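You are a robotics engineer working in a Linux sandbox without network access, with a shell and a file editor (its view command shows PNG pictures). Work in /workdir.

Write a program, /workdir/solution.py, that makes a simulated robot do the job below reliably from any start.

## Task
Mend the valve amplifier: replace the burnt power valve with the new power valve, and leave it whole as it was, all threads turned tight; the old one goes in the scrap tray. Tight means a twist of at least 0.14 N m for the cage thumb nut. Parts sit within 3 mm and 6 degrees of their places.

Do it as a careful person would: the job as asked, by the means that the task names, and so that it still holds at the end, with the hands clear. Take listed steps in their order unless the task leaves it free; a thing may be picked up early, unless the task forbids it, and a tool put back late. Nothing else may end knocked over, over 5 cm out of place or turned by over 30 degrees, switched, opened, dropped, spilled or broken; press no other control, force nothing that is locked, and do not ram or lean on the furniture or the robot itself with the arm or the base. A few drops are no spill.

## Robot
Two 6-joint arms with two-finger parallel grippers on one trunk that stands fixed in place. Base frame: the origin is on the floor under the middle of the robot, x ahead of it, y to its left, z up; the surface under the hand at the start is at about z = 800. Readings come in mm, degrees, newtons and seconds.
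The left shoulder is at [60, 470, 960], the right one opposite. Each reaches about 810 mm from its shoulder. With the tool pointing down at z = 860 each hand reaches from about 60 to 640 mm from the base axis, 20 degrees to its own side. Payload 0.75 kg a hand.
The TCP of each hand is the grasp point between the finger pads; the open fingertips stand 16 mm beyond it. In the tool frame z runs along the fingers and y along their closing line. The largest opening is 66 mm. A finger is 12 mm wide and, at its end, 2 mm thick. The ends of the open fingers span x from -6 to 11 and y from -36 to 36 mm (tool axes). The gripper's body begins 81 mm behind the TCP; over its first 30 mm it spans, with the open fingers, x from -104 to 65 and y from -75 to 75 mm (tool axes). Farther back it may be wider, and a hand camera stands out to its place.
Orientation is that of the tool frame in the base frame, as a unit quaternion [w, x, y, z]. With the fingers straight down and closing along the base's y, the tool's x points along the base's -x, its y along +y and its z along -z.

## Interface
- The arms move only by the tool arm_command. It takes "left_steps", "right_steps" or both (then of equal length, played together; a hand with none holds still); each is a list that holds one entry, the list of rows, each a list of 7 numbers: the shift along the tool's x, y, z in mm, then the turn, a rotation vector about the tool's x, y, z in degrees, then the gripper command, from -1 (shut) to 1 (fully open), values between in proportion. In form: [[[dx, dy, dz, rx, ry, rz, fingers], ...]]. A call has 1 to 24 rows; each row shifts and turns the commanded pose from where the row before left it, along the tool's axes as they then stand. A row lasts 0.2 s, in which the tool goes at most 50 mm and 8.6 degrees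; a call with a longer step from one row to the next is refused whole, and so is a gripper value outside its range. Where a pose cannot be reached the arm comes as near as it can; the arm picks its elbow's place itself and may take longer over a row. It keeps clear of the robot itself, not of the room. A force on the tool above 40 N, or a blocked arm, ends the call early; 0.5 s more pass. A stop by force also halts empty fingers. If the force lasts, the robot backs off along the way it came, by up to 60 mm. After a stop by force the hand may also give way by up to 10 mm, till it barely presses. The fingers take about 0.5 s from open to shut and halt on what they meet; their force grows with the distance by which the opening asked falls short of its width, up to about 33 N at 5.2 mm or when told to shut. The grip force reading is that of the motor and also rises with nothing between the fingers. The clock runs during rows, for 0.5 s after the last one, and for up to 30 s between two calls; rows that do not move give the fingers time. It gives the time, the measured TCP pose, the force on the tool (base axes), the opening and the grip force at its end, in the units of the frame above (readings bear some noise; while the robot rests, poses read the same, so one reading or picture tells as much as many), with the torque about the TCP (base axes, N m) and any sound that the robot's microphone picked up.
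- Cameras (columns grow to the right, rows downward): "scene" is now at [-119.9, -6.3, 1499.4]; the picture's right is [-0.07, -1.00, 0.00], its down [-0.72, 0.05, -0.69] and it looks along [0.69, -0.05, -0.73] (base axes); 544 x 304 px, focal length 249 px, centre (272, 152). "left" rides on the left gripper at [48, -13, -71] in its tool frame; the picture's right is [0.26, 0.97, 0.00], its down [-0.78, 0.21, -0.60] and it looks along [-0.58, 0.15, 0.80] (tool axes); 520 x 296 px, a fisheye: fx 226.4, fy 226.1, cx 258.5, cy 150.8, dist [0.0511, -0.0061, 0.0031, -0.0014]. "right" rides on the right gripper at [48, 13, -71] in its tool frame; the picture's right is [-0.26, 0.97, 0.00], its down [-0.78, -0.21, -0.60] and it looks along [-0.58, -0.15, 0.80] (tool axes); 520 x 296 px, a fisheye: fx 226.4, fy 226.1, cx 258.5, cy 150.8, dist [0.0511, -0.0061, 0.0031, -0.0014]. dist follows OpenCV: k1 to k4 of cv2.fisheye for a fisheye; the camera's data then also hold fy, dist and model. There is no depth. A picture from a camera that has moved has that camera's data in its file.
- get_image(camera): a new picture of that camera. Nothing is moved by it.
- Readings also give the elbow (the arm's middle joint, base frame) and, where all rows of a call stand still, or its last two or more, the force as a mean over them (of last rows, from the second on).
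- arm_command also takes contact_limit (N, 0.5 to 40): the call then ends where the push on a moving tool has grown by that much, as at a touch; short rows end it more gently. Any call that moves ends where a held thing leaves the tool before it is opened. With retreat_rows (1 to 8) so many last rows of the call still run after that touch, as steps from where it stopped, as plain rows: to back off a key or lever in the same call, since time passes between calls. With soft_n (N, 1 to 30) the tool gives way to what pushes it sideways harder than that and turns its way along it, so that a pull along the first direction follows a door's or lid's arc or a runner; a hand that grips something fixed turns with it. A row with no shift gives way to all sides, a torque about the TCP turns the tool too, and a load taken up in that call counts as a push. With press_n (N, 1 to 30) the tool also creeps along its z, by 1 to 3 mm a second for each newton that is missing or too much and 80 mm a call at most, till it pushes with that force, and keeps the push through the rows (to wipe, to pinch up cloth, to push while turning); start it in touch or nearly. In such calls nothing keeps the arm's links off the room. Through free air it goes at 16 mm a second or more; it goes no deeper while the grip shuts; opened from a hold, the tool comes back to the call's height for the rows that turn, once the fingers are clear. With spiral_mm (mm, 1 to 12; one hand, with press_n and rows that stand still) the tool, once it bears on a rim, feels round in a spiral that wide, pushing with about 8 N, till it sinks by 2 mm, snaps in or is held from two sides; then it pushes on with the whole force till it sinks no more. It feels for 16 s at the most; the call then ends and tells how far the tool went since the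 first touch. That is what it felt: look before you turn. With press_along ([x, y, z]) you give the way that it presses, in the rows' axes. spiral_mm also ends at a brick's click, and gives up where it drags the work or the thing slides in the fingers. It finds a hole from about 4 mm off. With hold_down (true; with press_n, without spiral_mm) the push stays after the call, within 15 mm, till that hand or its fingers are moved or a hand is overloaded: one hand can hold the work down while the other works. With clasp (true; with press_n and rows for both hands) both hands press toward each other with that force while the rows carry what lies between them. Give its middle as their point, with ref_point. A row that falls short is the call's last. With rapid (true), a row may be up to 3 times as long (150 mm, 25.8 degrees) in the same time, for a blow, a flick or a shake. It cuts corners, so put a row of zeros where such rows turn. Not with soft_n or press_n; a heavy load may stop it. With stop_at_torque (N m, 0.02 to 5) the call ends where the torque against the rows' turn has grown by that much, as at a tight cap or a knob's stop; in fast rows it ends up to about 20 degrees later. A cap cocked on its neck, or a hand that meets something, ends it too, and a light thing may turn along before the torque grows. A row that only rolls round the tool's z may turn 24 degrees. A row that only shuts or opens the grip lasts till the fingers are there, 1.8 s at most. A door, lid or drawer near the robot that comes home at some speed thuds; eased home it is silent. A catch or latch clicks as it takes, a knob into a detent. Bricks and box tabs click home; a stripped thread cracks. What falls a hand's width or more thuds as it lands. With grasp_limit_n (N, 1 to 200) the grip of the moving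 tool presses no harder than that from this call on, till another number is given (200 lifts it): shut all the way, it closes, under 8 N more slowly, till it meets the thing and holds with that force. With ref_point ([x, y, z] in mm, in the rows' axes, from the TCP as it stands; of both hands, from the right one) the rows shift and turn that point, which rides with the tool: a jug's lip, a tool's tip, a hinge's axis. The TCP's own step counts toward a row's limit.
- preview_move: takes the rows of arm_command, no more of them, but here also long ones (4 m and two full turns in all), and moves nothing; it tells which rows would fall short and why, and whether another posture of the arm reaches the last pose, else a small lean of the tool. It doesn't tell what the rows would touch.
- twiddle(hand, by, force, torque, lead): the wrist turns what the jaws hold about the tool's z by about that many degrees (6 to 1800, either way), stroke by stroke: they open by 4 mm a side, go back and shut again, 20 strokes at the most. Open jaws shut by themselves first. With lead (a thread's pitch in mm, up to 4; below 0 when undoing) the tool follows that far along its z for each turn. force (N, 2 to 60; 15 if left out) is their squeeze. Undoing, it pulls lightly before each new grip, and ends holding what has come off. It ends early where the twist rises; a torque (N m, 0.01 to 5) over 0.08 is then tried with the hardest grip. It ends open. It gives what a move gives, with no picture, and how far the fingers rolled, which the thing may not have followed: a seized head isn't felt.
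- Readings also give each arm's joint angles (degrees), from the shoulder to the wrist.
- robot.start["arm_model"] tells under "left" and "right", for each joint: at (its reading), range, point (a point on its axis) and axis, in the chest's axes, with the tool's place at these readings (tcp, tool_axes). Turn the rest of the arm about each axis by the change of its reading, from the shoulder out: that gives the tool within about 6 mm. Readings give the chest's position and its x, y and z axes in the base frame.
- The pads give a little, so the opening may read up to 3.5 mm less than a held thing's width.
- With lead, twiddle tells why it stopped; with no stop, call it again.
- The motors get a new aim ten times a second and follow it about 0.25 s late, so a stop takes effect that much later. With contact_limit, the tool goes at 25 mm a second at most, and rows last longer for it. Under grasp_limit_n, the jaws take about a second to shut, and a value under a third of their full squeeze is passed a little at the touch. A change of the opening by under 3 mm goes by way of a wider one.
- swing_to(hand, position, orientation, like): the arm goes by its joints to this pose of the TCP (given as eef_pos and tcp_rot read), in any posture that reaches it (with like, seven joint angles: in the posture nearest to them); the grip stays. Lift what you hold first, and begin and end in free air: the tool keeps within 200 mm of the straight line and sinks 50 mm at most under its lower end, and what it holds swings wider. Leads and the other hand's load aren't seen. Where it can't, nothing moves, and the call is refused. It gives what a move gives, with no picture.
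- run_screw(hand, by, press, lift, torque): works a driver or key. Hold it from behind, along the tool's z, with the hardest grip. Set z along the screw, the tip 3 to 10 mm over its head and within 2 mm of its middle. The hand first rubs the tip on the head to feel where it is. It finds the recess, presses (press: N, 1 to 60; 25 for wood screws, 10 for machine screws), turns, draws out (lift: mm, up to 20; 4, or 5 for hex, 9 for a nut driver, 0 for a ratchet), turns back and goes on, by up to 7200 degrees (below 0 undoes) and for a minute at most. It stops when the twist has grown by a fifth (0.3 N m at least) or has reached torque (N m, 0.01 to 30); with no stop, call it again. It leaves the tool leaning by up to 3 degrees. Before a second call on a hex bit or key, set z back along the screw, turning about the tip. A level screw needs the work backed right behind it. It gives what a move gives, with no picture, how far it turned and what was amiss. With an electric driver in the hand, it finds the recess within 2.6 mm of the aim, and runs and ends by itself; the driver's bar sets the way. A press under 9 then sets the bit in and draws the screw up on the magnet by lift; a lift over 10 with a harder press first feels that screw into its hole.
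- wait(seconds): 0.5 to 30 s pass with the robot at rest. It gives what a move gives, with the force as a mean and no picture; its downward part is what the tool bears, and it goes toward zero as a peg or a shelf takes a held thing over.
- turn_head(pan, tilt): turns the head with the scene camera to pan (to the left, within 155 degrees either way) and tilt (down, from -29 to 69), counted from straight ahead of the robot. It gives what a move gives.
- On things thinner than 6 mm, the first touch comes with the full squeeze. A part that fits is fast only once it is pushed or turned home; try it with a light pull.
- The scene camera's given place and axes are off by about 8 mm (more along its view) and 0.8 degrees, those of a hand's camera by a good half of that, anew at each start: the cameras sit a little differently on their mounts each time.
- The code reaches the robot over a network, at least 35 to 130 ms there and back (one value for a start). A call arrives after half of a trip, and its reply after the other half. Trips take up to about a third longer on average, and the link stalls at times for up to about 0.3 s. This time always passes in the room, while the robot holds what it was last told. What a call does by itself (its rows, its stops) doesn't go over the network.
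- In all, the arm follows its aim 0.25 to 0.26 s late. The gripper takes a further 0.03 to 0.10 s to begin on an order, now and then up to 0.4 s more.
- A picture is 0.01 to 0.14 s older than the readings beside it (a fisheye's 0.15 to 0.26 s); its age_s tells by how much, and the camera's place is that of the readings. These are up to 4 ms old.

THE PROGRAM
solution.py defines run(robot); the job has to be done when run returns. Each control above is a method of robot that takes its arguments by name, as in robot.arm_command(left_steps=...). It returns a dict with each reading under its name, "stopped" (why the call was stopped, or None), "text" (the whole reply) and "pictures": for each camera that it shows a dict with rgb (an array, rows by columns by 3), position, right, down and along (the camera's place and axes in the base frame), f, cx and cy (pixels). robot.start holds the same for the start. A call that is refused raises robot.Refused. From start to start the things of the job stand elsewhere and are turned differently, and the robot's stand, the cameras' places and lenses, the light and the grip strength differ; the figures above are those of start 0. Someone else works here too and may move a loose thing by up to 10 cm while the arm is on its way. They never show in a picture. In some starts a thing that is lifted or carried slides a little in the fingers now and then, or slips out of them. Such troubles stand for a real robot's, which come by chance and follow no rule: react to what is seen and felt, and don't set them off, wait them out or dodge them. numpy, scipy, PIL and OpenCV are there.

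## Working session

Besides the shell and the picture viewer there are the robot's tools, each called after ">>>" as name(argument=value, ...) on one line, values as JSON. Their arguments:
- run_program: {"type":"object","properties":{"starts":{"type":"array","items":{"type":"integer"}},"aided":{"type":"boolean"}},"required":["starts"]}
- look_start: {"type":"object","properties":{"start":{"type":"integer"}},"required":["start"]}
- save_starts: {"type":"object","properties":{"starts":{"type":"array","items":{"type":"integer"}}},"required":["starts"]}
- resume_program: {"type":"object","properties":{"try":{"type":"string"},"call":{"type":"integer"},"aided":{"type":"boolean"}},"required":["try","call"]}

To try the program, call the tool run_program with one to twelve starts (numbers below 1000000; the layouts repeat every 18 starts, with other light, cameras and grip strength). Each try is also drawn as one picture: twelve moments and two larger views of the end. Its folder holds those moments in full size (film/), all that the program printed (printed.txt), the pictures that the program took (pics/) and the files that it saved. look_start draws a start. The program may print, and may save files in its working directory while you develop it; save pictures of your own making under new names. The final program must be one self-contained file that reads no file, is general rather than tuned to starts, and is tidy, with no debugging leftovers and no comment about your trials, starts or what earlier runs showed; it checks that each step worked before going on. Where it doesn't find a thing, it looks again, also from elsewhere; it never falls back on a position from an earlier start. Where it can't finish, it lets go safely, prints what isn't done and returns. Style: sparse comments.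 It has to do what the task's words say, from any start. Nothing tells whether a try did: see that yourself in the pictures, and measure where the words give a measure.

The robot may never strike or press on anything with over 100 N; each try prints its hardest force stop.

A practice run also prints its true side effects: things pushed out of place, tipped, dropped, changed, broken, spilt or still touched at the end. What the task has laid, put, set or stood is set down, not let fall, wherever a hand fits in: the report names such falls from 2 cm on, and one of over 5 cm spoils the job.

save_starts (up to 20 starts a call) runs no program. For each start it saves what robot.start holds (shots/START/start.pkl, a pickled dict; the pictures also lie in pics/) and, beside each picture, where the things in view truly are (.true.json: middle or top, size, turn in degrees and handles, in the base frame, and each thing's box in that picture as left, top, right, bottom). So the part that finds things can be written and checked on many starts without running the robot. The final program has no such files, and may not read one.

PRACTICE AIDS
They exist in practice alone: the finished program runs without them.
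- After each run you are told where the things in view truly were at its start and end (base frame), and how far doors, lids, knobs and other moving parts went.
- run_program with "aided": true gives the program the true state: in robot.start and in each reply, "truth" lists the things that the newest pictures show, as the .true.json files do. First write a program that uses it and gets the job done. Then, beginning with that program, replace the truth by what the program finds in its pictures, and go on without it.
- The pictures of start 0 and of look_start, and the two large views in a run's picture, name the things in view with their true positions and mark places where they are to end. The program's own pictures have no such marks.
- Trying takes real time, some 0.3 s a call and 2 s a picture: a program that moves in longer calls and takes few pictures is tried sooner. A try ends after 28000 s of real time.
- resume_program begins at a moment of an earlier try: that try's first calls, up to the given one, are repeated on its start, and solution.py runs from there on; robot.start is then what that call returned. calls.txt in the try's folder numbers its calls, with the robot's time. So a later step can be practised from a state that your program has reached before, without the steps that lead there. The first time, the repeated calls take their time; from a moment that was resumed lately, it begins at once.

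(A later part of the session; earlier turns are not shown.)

View /workdir/tmp/a.png

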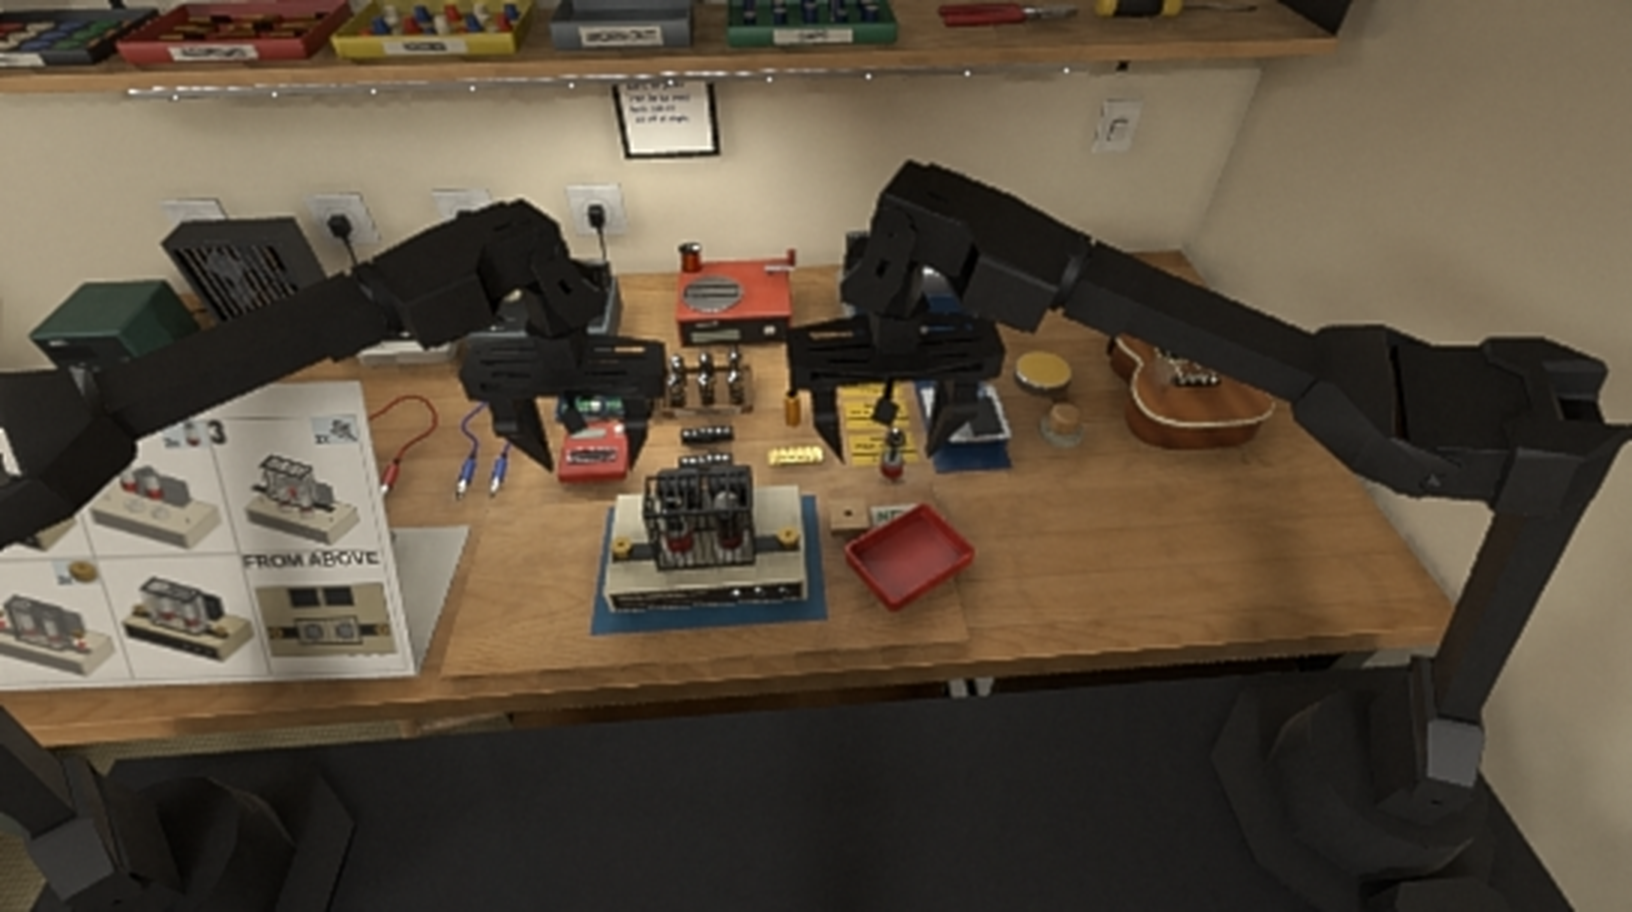

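View /workdir/tmp/b.png

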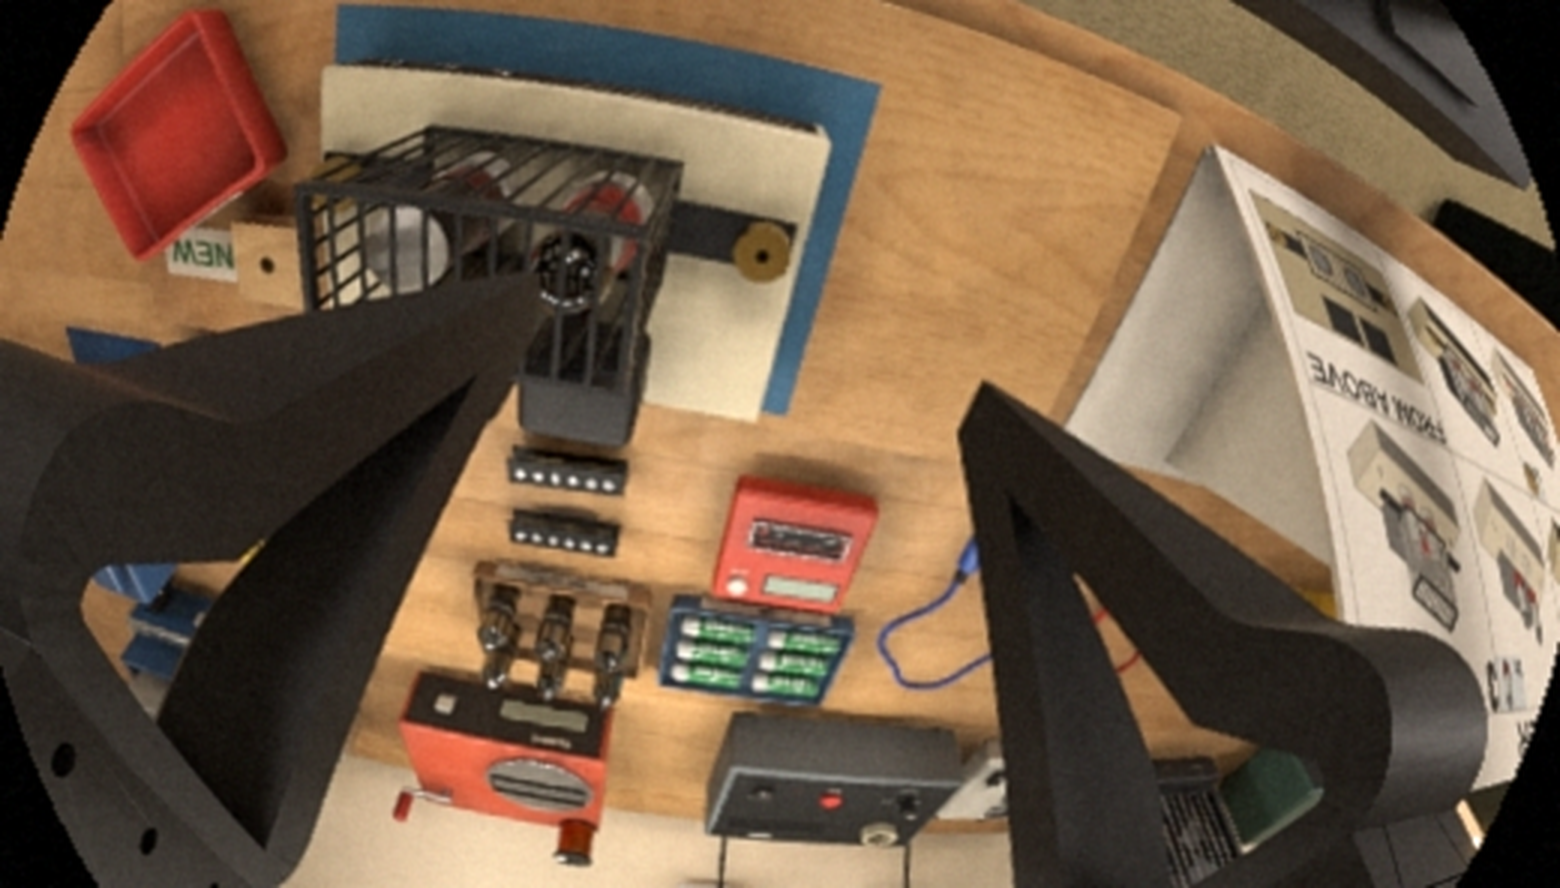

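View /workdir/tmp/c.png

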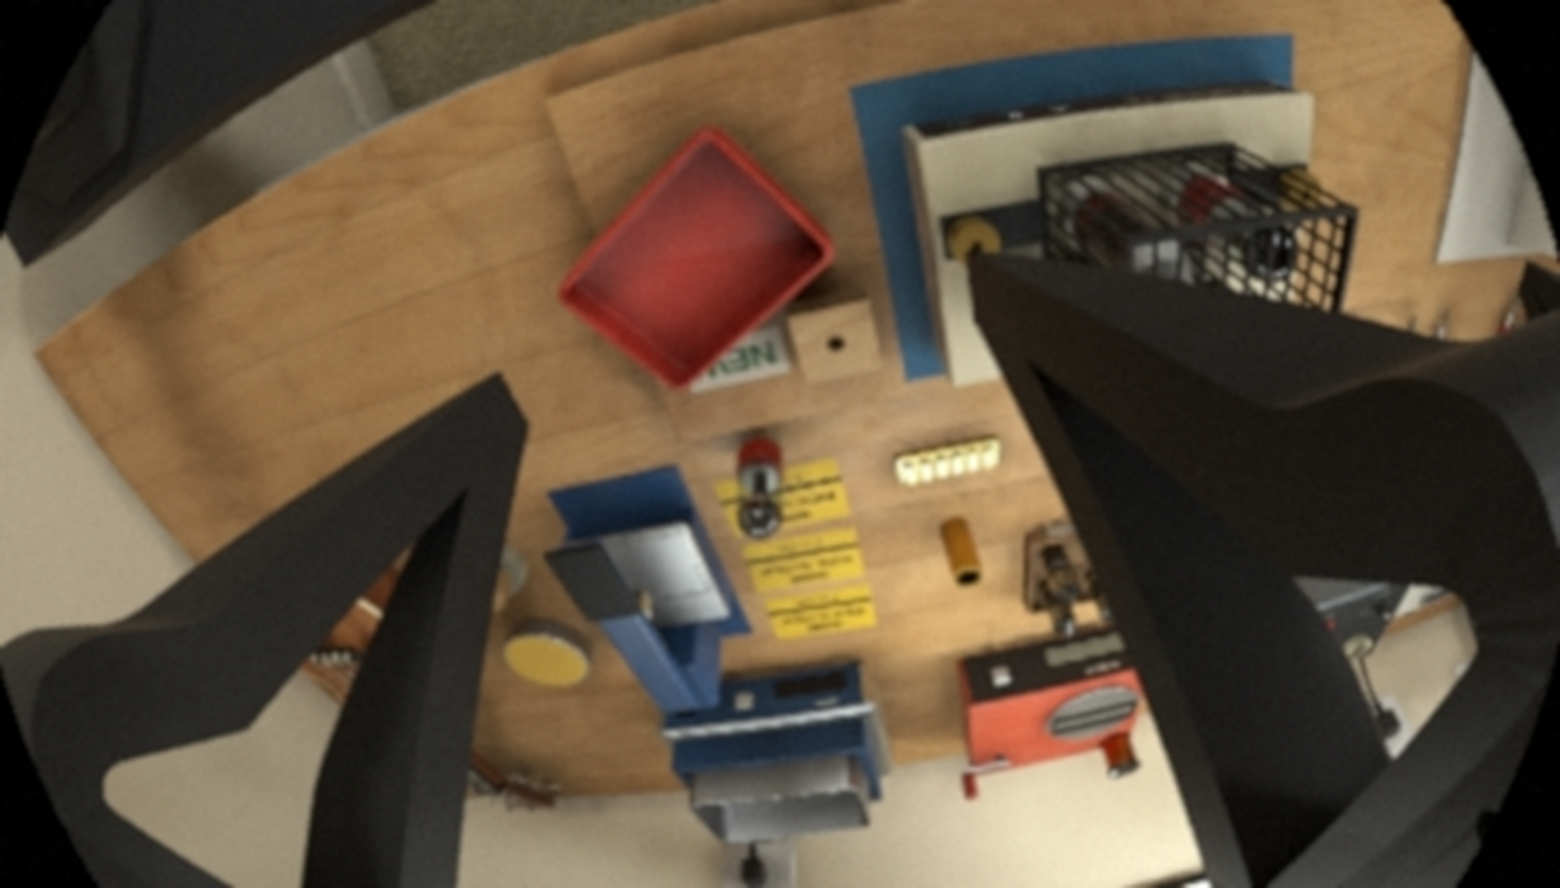

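```bash
cd /workdir; python3 - <<'E'
from PIL import Image, ImageDraw
for k in range(3):
    W=Image.new('RGB',(1800,1500))
    for i in range(6):
        s=k*6+i
        im=Image.open(f'shots/{s}/pics/000_scene.png').crop((120,70,420,237)).resize((900,500),Image.LANCZOS)
        ImageDraw.Draw(im).text((5,5),str(s),fill=(255,255,0))
        W.paste(im,((i%2)*900,(i//2)*500))
    W.save(f'tmp/m{k}.png')
import json
for s in range(18):
    for c in ('scene','left','right'):
        for t in json.load(open(f'shots/{s}/pics/000_{c}.true.json'))['things']:
            if t['name']=='power valve' and t['centre'][2]<890: print(s,c,t)
E
```

```text
0 scene {'name': 'power valve', 'centre': [490.0, -143.0, 839.0], 'size': [30.0, 30.0, 79.0], 'yaw': 159.0, 'tilt': 0, 'foot_top_z': [800.0, 879.0], 'box': [293, 143, 302, 160]}
0 left {'name': 'power valve', 'centre': [490.0, -143.0, 839.0], 'size': [30.0, 30.0, 79.0], 'yaw': 159.0, 'tilt': 0, 'foot_top_z': [800.0, 879.0]}
0 right {'name': 'power valve', 'centre': [490.0, -143.0, 839.0], 'size': [30.0, 30.0, 79.0], 'yaw': 159.0, 'tilt': 0, 'foot_top_z': [800.0, 879.0], 'box': [245, 146, 261, 180]}
1 scene {'name': 'power valve', 'centre': [326.0, 260.0, 824.0], 'size': [30.0, 30.0, 79.0], 'yaw': -135.0, 'tilt': 92, 'foot_top_z': [807.0, 840.0], 'box': [177, 156, 198, 173]}
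1 left {'name': 'power valve', 'centre': [326.0, 260.0, 824.0], 'size': [30.0, 30.0, 79.0], 'yaw': -135.0, 'tilt': 92, 'foot_top_z': [807.0, 840.0], 'box': [191, -4, 238, 32]}
1 right {'name': 'power valve', 'centre': [326.0, 260.0, 824.0], 'size': [30.0, 30.0, 79.0], 'yaw': -135.0, 'tilt': 92, 'foot_top_z': [807.0, 840.0]}
2 scene {'name': 'power valve', 'centre': [411.0, -200.0, 823.0], 'size': [30.0, 30.0, 79.0], 'yaw': 170.0, 'tilt': 92, 'foot_top_z': [804.0, 842.0], 'box': [291, 94, 309, 101]}
2 left {'name': 'power valve', 'centre': [411.0, -200.0, 823.0], 'size': [30.0, 30.0, 79.0], 'yaw': 170.0, 'tilt': 92, 'foot_top_z': [804.0, 842.0], 'box': [81, 85, 118, 111]}
2 right {'name': 'power valve', 'centre': [411.0, -200.0, 823.0], 'size': [30.0, 30.0, 79.0], 'yaw': 170.0, 'tilt': 92, 'foot_top_z': [804.0, 842.0], 'box': [239, 94, 288, 117]}
3 scene {'name': 'power valve', 'centre': [325.0, 37.0, 824.0], 'size': [30.0, 30.0, 79.0], 'yaw': -171.0, 'tilt': 92, 'foot_top_z': [807.0, 840.0], 'box': [278, 208, 298, 216]}
3 left {'name': 'power valve', 'centre': [325.0, 37.0, 824.0], 'size': [30.0, 30.0, 79.0], 'yaw': -171.0, 'tilt': 92, 'foot_top_z': [807.0, 840.0], 'box': [97, -18, 161, 21]}
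3 right {'name': 'power valve', 'centre': [325.0, 37.0, 824.0], 'size': [30.0, 30.0, 79.0], 'yaw': -171.0, 'tilt': 92, 'foot_top_z': [807.0, 840.0], 'box': [303, 36, 363, 79]}
4 scene {'name': 'power valve', 'centre': [330.0, 229.0, 824.0], 'size': [30.0, 30.0, 79.0], 'yaw': 81.0, 'tilt': 92, 'foot_top_z': [807.0, 840.0], 'box': [240, 182, 254, 200]}
4 left {'name': 'power valve', 'centre': [330.0, 229.0, 824.0], 'size': [30.0, 30.0, 79.0], 'yaw': 81.0, 'tilt': 92, 'foot_top_z': [807.0, 840.0], 'box': [261, 38, 297, 90]}
4 right {'name': 'power valve', 'centre': [330.0, 229.0, 824.0], 'size': [30.0, 30.0, 79.0], 'yaw': 81.0, 'tilt': 92, 'foot_top_z': [807.0, 840.0], 'box': [421, 7, 464, 69]}
5 scene {'name': 'power valve', 'centre': [316.0, 12.0, 824.0], 'size': [30.0, 30.0, 79.0], 'yaw': -171.0, 'tilt': 92, 'foot_top_z': [807.0, 840.0], 'box': [229, 160, 255, 174]}
5 left {'name': 'power valve', 'centre': [316.0, 12.0, 824.0], 'size': [30.0, 30.0, 79.0], 'yaw': -171.0, 'tilt': 92, 'foot_top_z': [807.0, 840.0], 'box': [191, 59, 251, 85]}
5 right {'name': 'power valve', 'centre': [316.0, 12.0, 824.0], 'size': [30.0, 30.0, 79.0], 'yaw': -171.0, 'tilt': 92, 'foot_top_z': [807.0, 840.0], 'box': [335, 48, 386, 81]}
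6 scene {'name': 'power valve', 'centre': [490.0, -17.0, 839.0], 'size': [30.0, 30.0, 79.0], 'yaw': 122.0, 'tilt': 0, 'foot_top_z': [800.0, 879.0], 'box': [233, 105, 242, 121]}
6 left {'name': 'power valve', 'centre': [490.0, -17.0, 839.0], 'size': [30.0, 30.0, 79.0], 'yaw': 122.0, 'tilt': 0, 'foot_top_z': [800.0, 879.0], 'box': [61, 109, 84, 120]}
6 right {'name': 'power valve', 'centre': [490.0, -17.0, 839.0], 'size': [30.0, 30.0, 79.0], 'yaw': 122.0, 'tilt': 0, 'foot_top_z': [800.0, 879.0], 'box': [337, 126, 356, 159]}
7 scene {'name': 'power valve', 'centre': [486.0, -18.0, 839.0], 'size': [30.0, 30.0, 79.0], 'yaw': 144.0, 'tilt': 0, 'foot_top_z': [800.0, 879.0], 'box': [300, 129, 307, 141]}
7 left {'name': 'power valve', 'centre': [486.0, -18.0, 839.0], 'size': [30.0, 30.0, 79.0], 'yaw': 144.0, 'tilt': 0, 'foot_top_z': [800.0, 879.0]}
7 right {'name': 'power valve', 'centre': [486.0, -18.0, 839.0], 'size': [30.0, 30.0, 79.0], 'yaw': 144.0, 'tilt': 0, 'foot_top_z': [800.0, 879.0], 'box': [295, 132, 317, 167]}
8 scene {'name': 'power valve', 'centre': [492.0, -74.0, 819.0], 'size': [30.0, 30.0, 79.0], 'yaw': 72.0, 'tilt': 103, 'foot_top_z': [790.0, 848.0], 'box': [315, 106, 323, 121]}
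8 left {'name': 'power valve', 'centre': [492.0, -74.0, 819.0], 'size': [30.0, 30.0, 79.0], 'yaw': 72.0, 'tilt': 103, 'foot_top_z': [790.0, 848.0]}
8 right {'name': 'power valve', 'centre': [492.0, -74.0, 819.0], 'size': [30.0, 30.0, 79.0], 'yaw': 72.0, 'tilt': 103, 'foot_top_z': [790.0, 848.0], 'box': [292, 115, 314, 156]}
9 scene {'name': 'power valve', 'centre': [521.0, 14.0, 815.0], 'size': [30.0, 30.0, 79.0], 'yaw': 27.0, 'tilt': 94, 'foot_top_z': [792.0, 839.0], 'box': [292, 125, 308, 135]}
9 left {'name': 'power valve', 'centre': [521.0, 14.0, 815.0], 'size': [30.0, 30.0, 79.0], 'yaw': 27.0, 'tilt': 94, 'foot_top_z': [792.0, 839.0], 'box': [87, 98, 116, 116]}
9 right {'name': 'power valve', 'centre': [521.0, 14.0, 815.0], 'size': [30.0, 30.0, 79.0], 'yaw': 27.0, 'tilt': 94, 'foot_top_z': [792.0, 839.0], 'box': [300, 167, 337, 199]}
10 scene {'name': 'power valve', 'centre': [543.0, -180.0, 839.0], 'size': [30.0, 30.0, 79.0], 'yaw': 102.0, 'tilt': 0, 'foot_top_z': [800.0, 879.0]}
10 left {'name': 'power valve', 'centre': [543.0, -180.0, 839.0], 'size': [30.0, 30.0, 79.0], 'yaw': 102.0, 'tilt': 0, 'foot_top_z': [800.0, 879.0]}
10 right {'name': 'power valve', 'centre': [543.0, -180.0, 839.0], 'size': [30.0, 30.0, 79.0], 'yaw': 102.0, 'tilt': 0, 'foot_top_z': [800.0, 879.0], 'box': [272, 163, 290, 200]}
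11 scene {'name': 'power valve', 'centre': [267.0, 84.0, 823.0], 'size': [30.0, 30.0, 79.0], 'yaw': -97.0, 'tilt': 93, 'foot_top_z': [803.0, 843.0], 'box': [288, 205, 302, 226]}
11 left {'name': 'power valve', 'centre': [267.0, 84.0, 823.0], 'size': [30.0, 30.0, 79.0], 'yaw': -97.0, 'tilt': 93, 'foot_top_z': [803.0, 843.0], 'box': [187, -43, 222, 12]}
11 right {'name': 'power valve', 'centre': [267.0, 84.0, 823.0], 'size': [30.0, 30.0, 79.0], 'yaw': -97.0, 'tilt': 93, 'foot_top_z': [803.0, 843.0], 'box': [343, -26, 381, 37]}
12 scene {'name': 'power valve', 'centre': [674.0, -59.0, 815.0], 'size': [30.0, 30.0, 79.0], 'yaw': -9.0, 'tilt': 91, 'foot_top_z': [795.0, 835.0]}
12 left {'name': 'power valve', 'centre': [674.0, -59.0, 815.0], 'size': [30.0, 30.0, 79.0], 'yaw': -9.0, 'tilt': 91, 'foot_top_z': [795.0, 835.0]}
12 right {'name': 'power valve', 'centre': [674.0, -59.0, 815.0], 'size': [30.0, 30.0, 79.0], 'yaw': -9.0, 'tilt': 91, 'foot_top_z': [795.0, 835.0], 'box': [276, 213, 312, 227]}
13 scene {'name': 'power valve', 'centre': [482.0, 9.0, 839.0], 'size': [30.0, 30.0, 79.0], 'yaw': 127.0, 'tilt': 0, 'foot_top_z': [800.0, 879.0], 'box': [296, 86, 304, 100]}
13 left {'name': 'power valve', 'centre': [482.0, 9.0, 839.0], 'size': [30.0, 30.0, 79.0], 'yaw': 127.0, 'tilt': 0, 'foot_top_z': [800.0, 879.0], 'box': [90, 81, 112, 90]}
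13 right {'name': 'power valve', 'centre': [482.0, 9.0, 839.0], 'size': [30.0, 30.0, 79.0], 'yaw': 127.0, 'tilt': 0, 'foot_top_z': [800.0, 879.0], 'box': [327, 135, 348, 170]}
14 scene {'name': 'power valve', 'centre': [271.0, -18.0, 824.0], 'size': [30.0, 30.0, 79.0], 'yaw': 16.0, 'tilt': 92, 'foot_top_z': [807.0, 840.0], 'box': [235, 200, 261, 216]}
14 left {'name': 'power valve', 'centre': [271.0, -18.0, 824.0], 'size': [30.0, 30.0, 79.0], 'yaw': 16.0, 'tilt': 92, 'foot_top_z': [807.0, 840.0], 'box': [101, -41, 169, -2]}
14 right {'name': 'power valve', 'centre': [271.0, -18.0, 824.0], 'size': [30.0, 30.0, 79.0], 'yaw': 16.0, 'tilt': 92, 'foot_top_z': [807.0, 840.0], 'box': [311, -51, 387, 8]}
15 scene {'name': 'power valve', 'centre': [318.0, 157.0, 823.0], 'size': [30.0, 30.0, 79.0], 'yaw': -91.0, 'tilt': 93, 'foot_top_z': [806.0, 841.0], 'box': [257, 129, 267, 146]}
15 left {'name': 'power valve', 'centre': [318.0, 157.0, 823.0], 'size': [30.0, 30.0, 79.0], 'yaw': -91.0, 'tilt': 93, 'foot_top_z': [806.0, 841.0], 'box': [264, 5, 301, 68]}
15 right {'name': 'power valve', 'centre': [318.0, 157.0, 823.0], 'size': [30.0, 30.0, 79.0], 'yaw': -91.0, 'tilt': 93, 'foot_top_z': [806.0, 841.0], 'box': [409, -20, 454, 49]}
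16 scene {'name': 'power valve', 'centre': [505.0, -159.0, 839.0], 'size': [30.0, 30.0, 79.0], 'yaw': 62.0, 'tilt': 0, 'foot_top_z': [800.0, 879.0], 'box': [312, 85, 322, 102]}
16 left {'name': 'power valve', 'centre': [505.0, -159.0, 839.0], 'size': [30.0, 30.0, 79.0], 'yaw': 62.0, 'tilt': 0, 'foot_top_z': [800.0, 879.0]}
16 right {'name': 'power valve', 'centre': [505.0, -159.0, 839.0], 'size': [30.0, 30.0, 79.0], 'yaw': 62.0, 'tilt': 0, 'foot_top_z': [800.0, 879.0], 'box': [266, 146, 284, 184]}
17 scene {'name': 'power valve', 'centre': [460.0, -193.0, 824.0], 'size': [30.0, 30.0, 79.0], 'yaw': -19.0, 'tilt': 92, 'foot_top_z': [807.0, 840.0], 'box': [234, 175, 256, 184]}
17 left {'name': 'power valve', 'centre': [460.0, -193.0, 824.0], 'size': [30.0, 30.0, 79.0], 'yaw': -19.0, 'tilt': 92, 'foot_top_z': [807.0, 840.0], 'box': [51, 94, 86, 117]}
17 right {'name': 'power valve', 'centre': [460.0, -193.0, 824.0], 'size': [30.0, 30.0, 79.0], 'yaw': -19.0, 'tilt': 92, 'foot_top_z': [807.0, 840.0], 'box': [245, 110, 289, 130]}
```

View /workdir/tmp/m0.png

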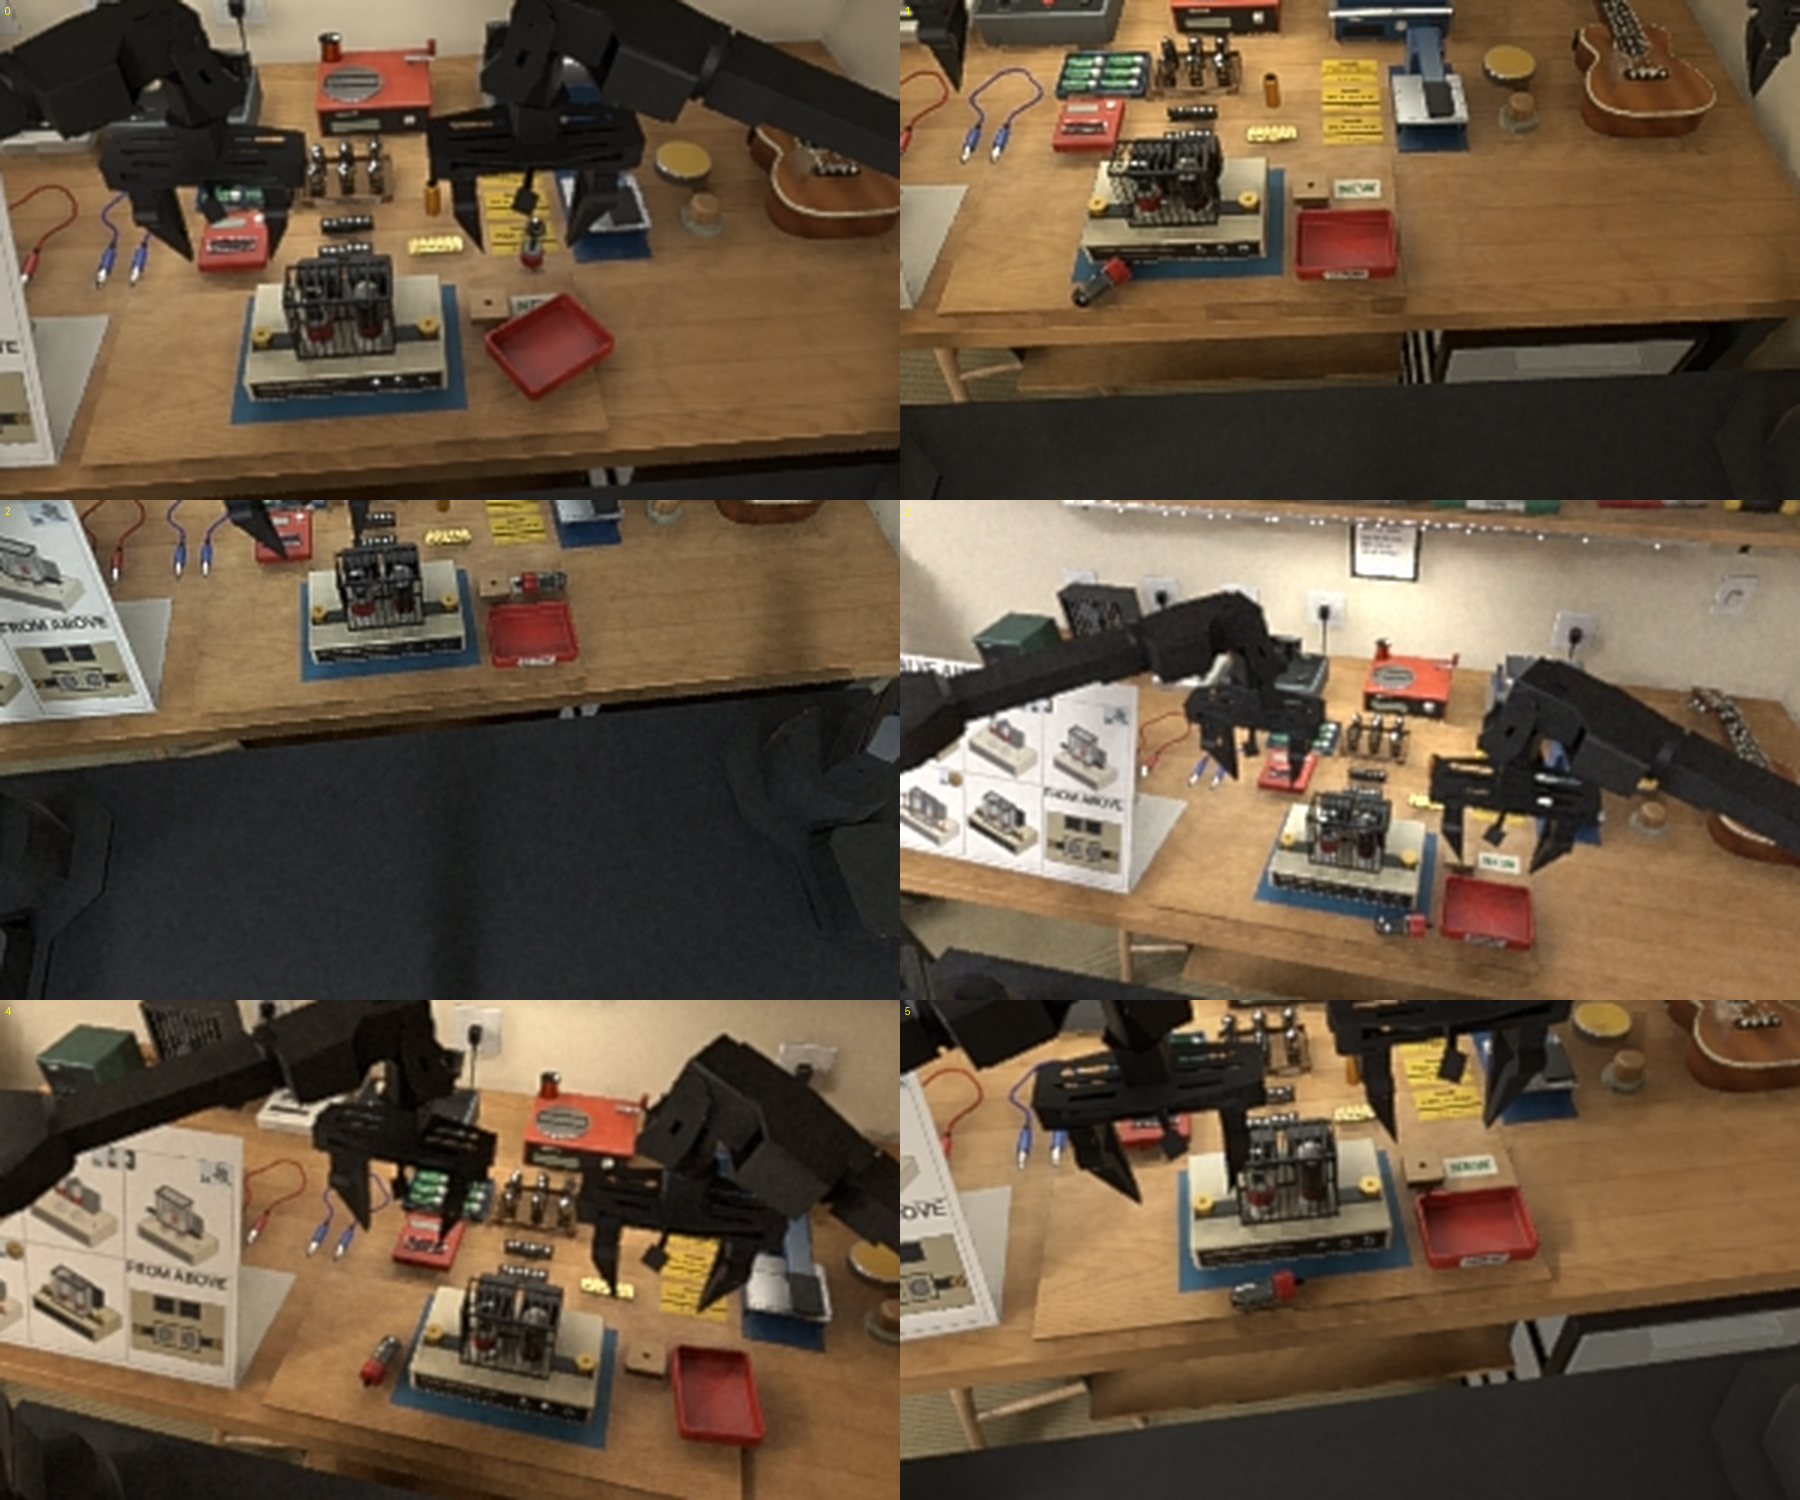

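View /workdir/tmp/m1.png

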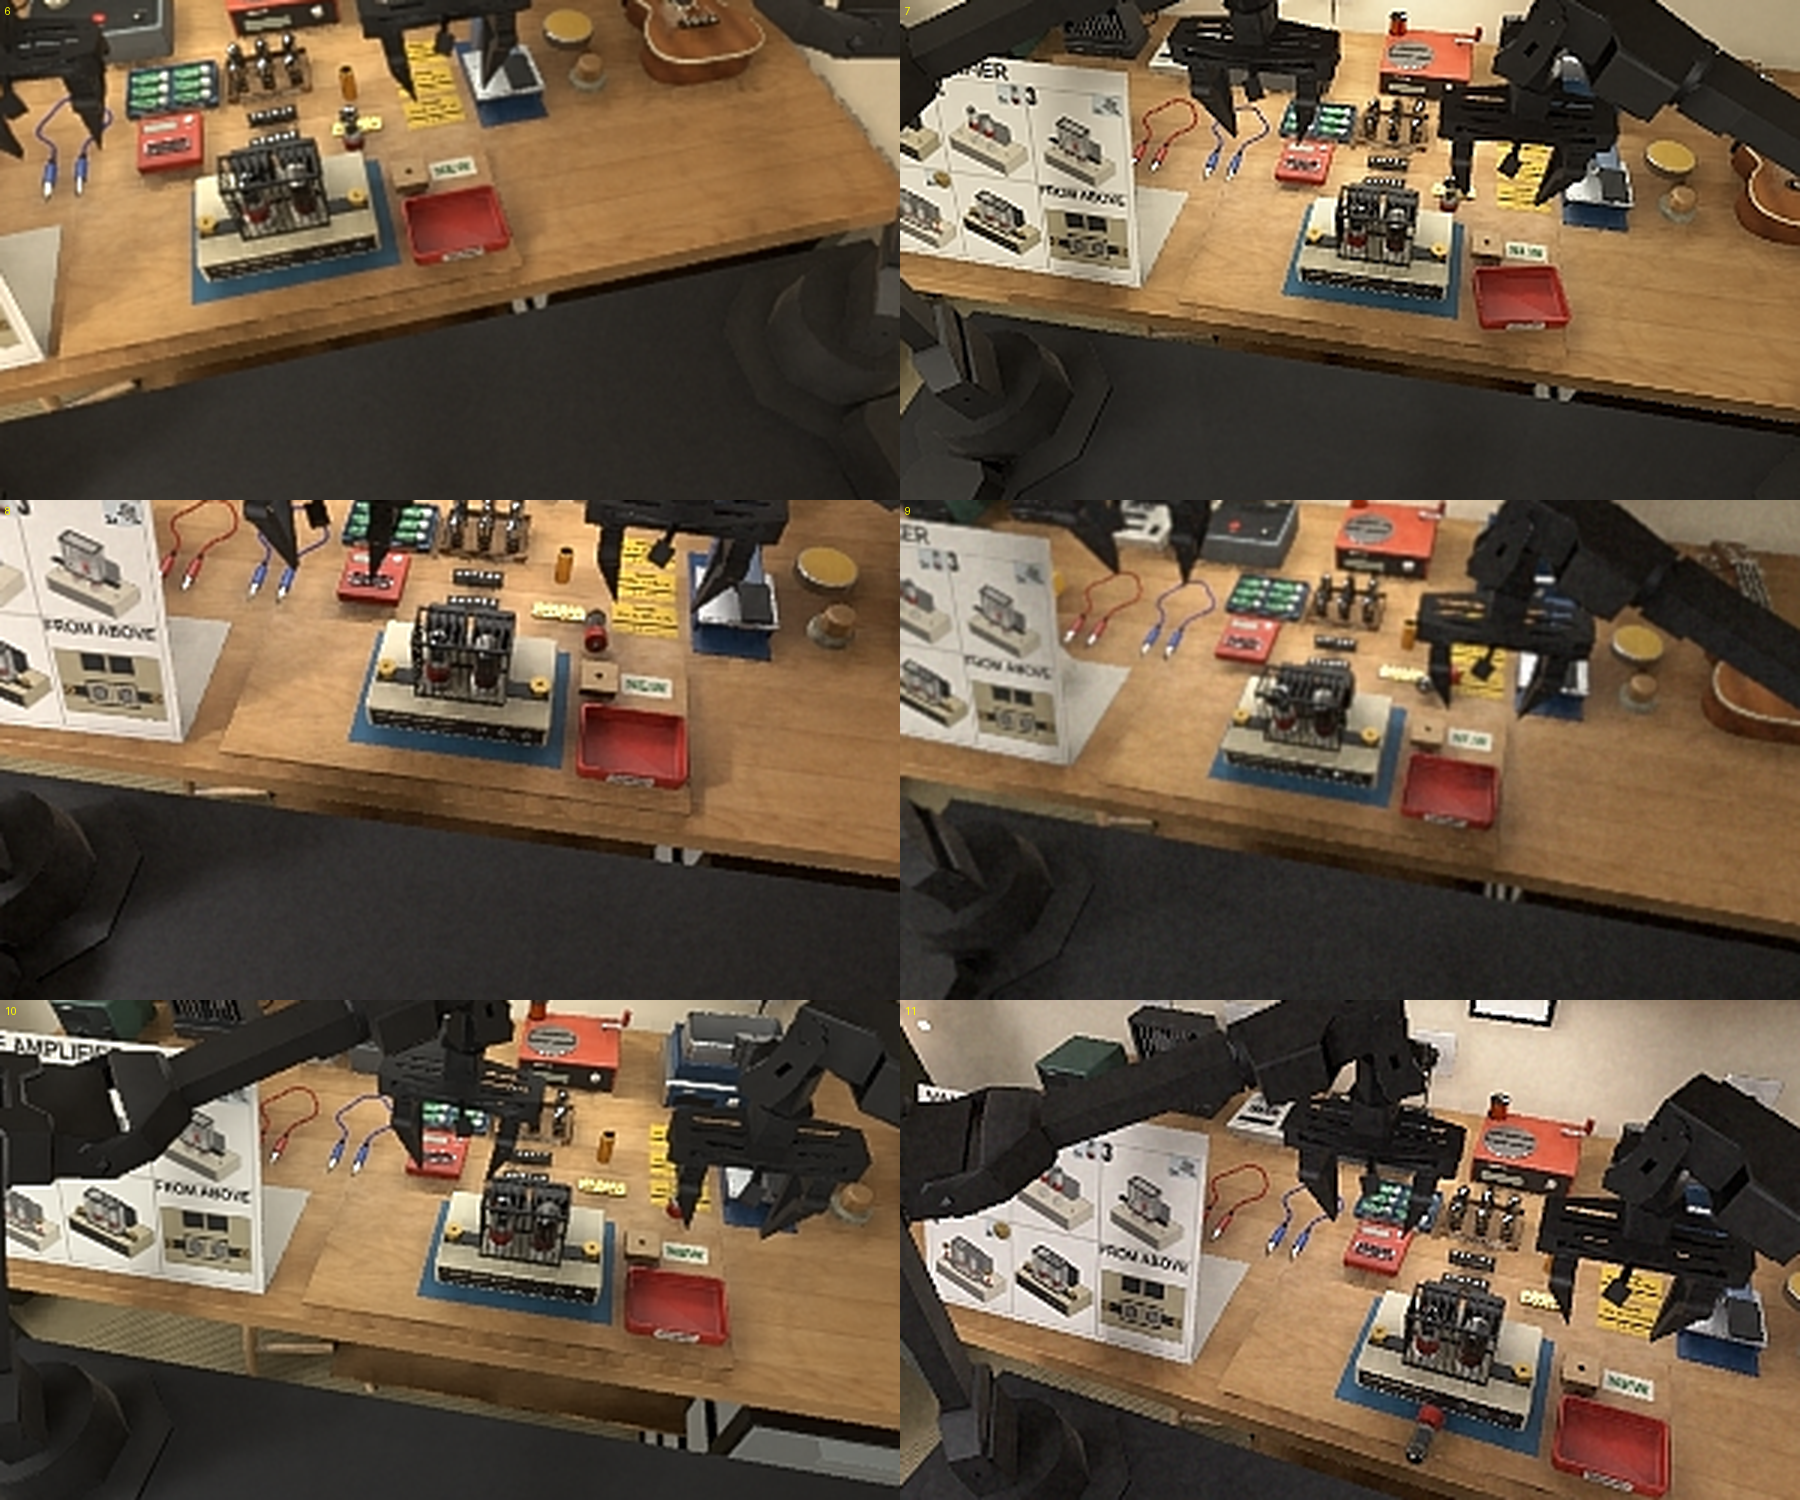

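View /workdir/tmp/m2.png

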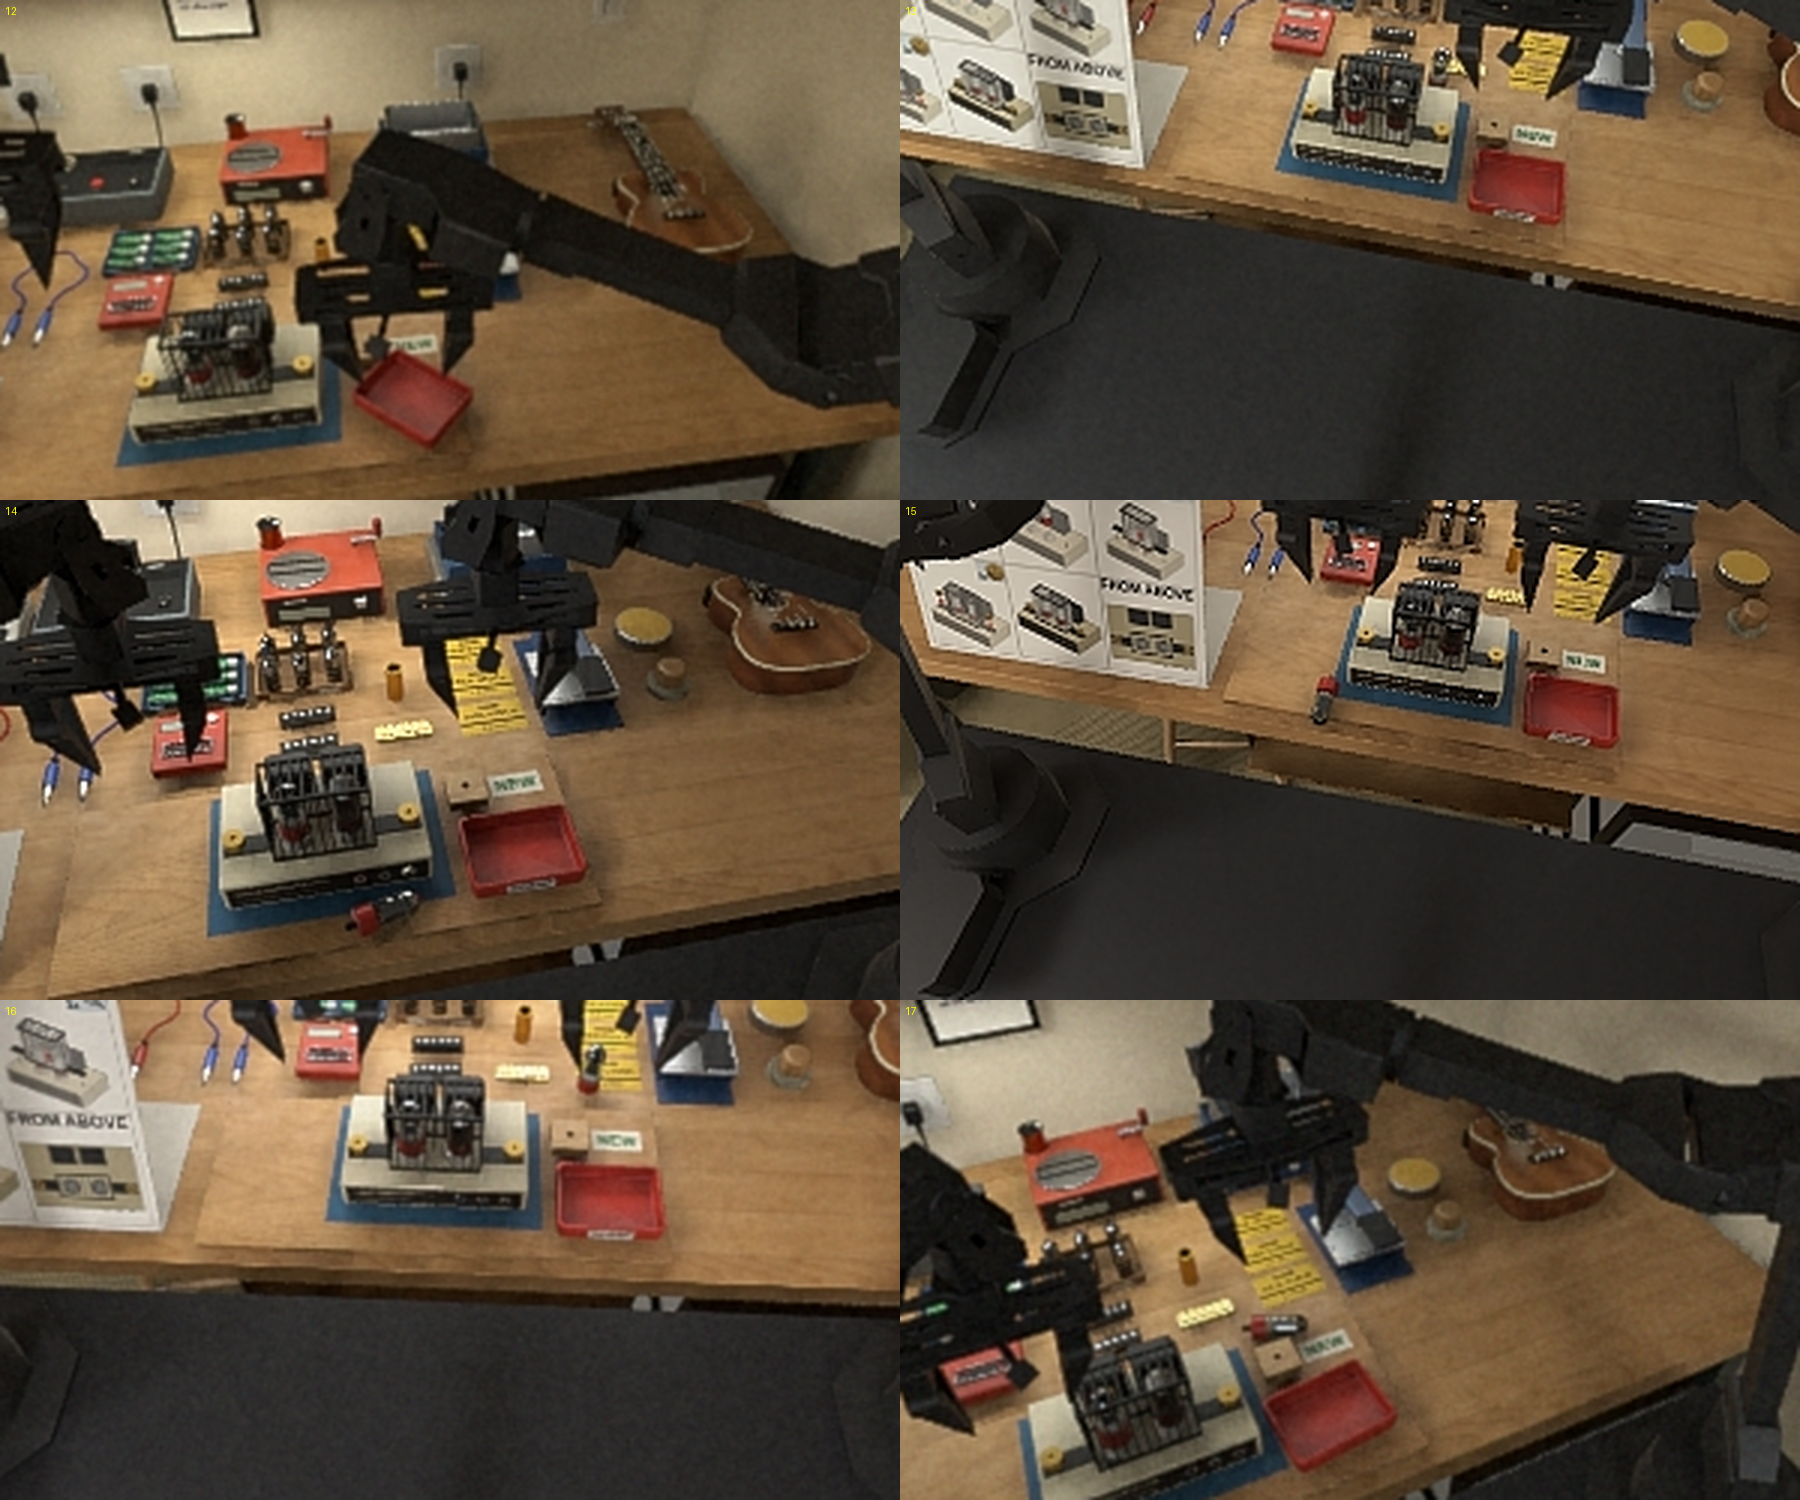

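```bash
cd /workdir; cat > solution.py <<'E'
import numpy as np, time
from scipy.spatial.transform import Rotation as Rot
def Rq(q): return Rot.from_quat([q[1],q[2],q[3],q[0]]).as_matrix()
def qR(R):
    q=Rot.from_matrix(R).as_quat(); return [float(q[3]),float(q[0]),float(q[1]),float(q[2])]
DOWN=np.diag([-1.,1,-1])
def rz(a): return Rot.from_euler('z',a,degrees=True).as_matrix()
def ry(a): return Rot.from_euler('y',a,degrees=True).as_matrix()
def rx(a): return Rot.from_euler('x',a,degrees=True).as_matrix()
def run(robot):
    print([a for a in dir(robot) if not a.startswith('_')])
    st={'r':robot.start}
    def show(tag,r,s='left'):
        st['r']=r
        print(tag,r['clock'],r[s+'_eef_pos'],np.round(np.degrees(Rot.from_matrix(Rq(r[s+'_tcp_rot'])@DOWN.T).as_rotvec()),2),r[s+'_wrist_force'],r[s+'_torque'],r[s+'_opening'],r['stopped'],list(r.get('pictures',{})))
    t=time.time()
    r=robot.arm_command(left_steps=[[[0,0,0,0,0,0,1]]]); show('zero',r); print(r['text'],time.time()-t); print(r.keys())
    for i in range(2):
        r=robot.arm_command(left_steps=[[[0,0,0,0,0,0,1]]]); show('zero',r)
    for d in ([10,0,0],[1,0,0],[1,0,0],[-1,0,0],[-1,0,0],[-1,0,0],[-1,0,0],[-2,0,0],[-2,0,0],[-4,0,0],[0,10,0],[0,1,0],[0,-1,0],[0,-2,0],[0,-2,0],[0,-2,0],[0,-4,0],[0,0,10],[0,0,1],[0,0,-1],[0,0,-2],[0,0,-2],[0,0,-2],[0,0,-4],[0,0,0]):
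        r=robot.arm_command(left_steps=[[d+[0,0,0,1]]]); show(str(d),r)
    print(time.time()-t)
    r=robot.wait(seconds=1); show('wait',r); print(r['text'])
    r=robot.swing_to(hand='right',position=[250,-350,1100],orientation=qR(DOWN)); show('swing',r,'right'); print(r['text'])
    def go(p,R,s='left'):
        try:
            r=robot.swing_to(hand=s,position=[float(x) for x in p],orientation=qR(R)); show('swing %s'%(p,),r,s)
        except robot.Refused as e:
            print('refused',p,e); return
        r=robot.get_image(camera=s)
    go([330,250,1100],rz(60)@ry(-50)@DOWN)
    go([300,100,1000],DOWN)
    go([355,168,980],DOWN)
    go([355,168,900],DOWN)
    go([355,168,980],DOWN)
    go([355,80,985],DOWN)
    go([355,80,985],rz(-90)@DOWN)
    go([270,80,960],ry(-25)@DOWN)
    go([300,300,1050],DOWN)
    go([490,-143,950],DOWN,'right')
    go([455,-143,880],DOWN,'right')
    go([410,-90,900],DOWN,'right')
    r=robot.turn_head(pan=45,tilt=40)
    r=robot.get_image(camera='scene'); print(r['text'],r.keys())
    print(time.time()-t)
E
```

```text
(no output)
```

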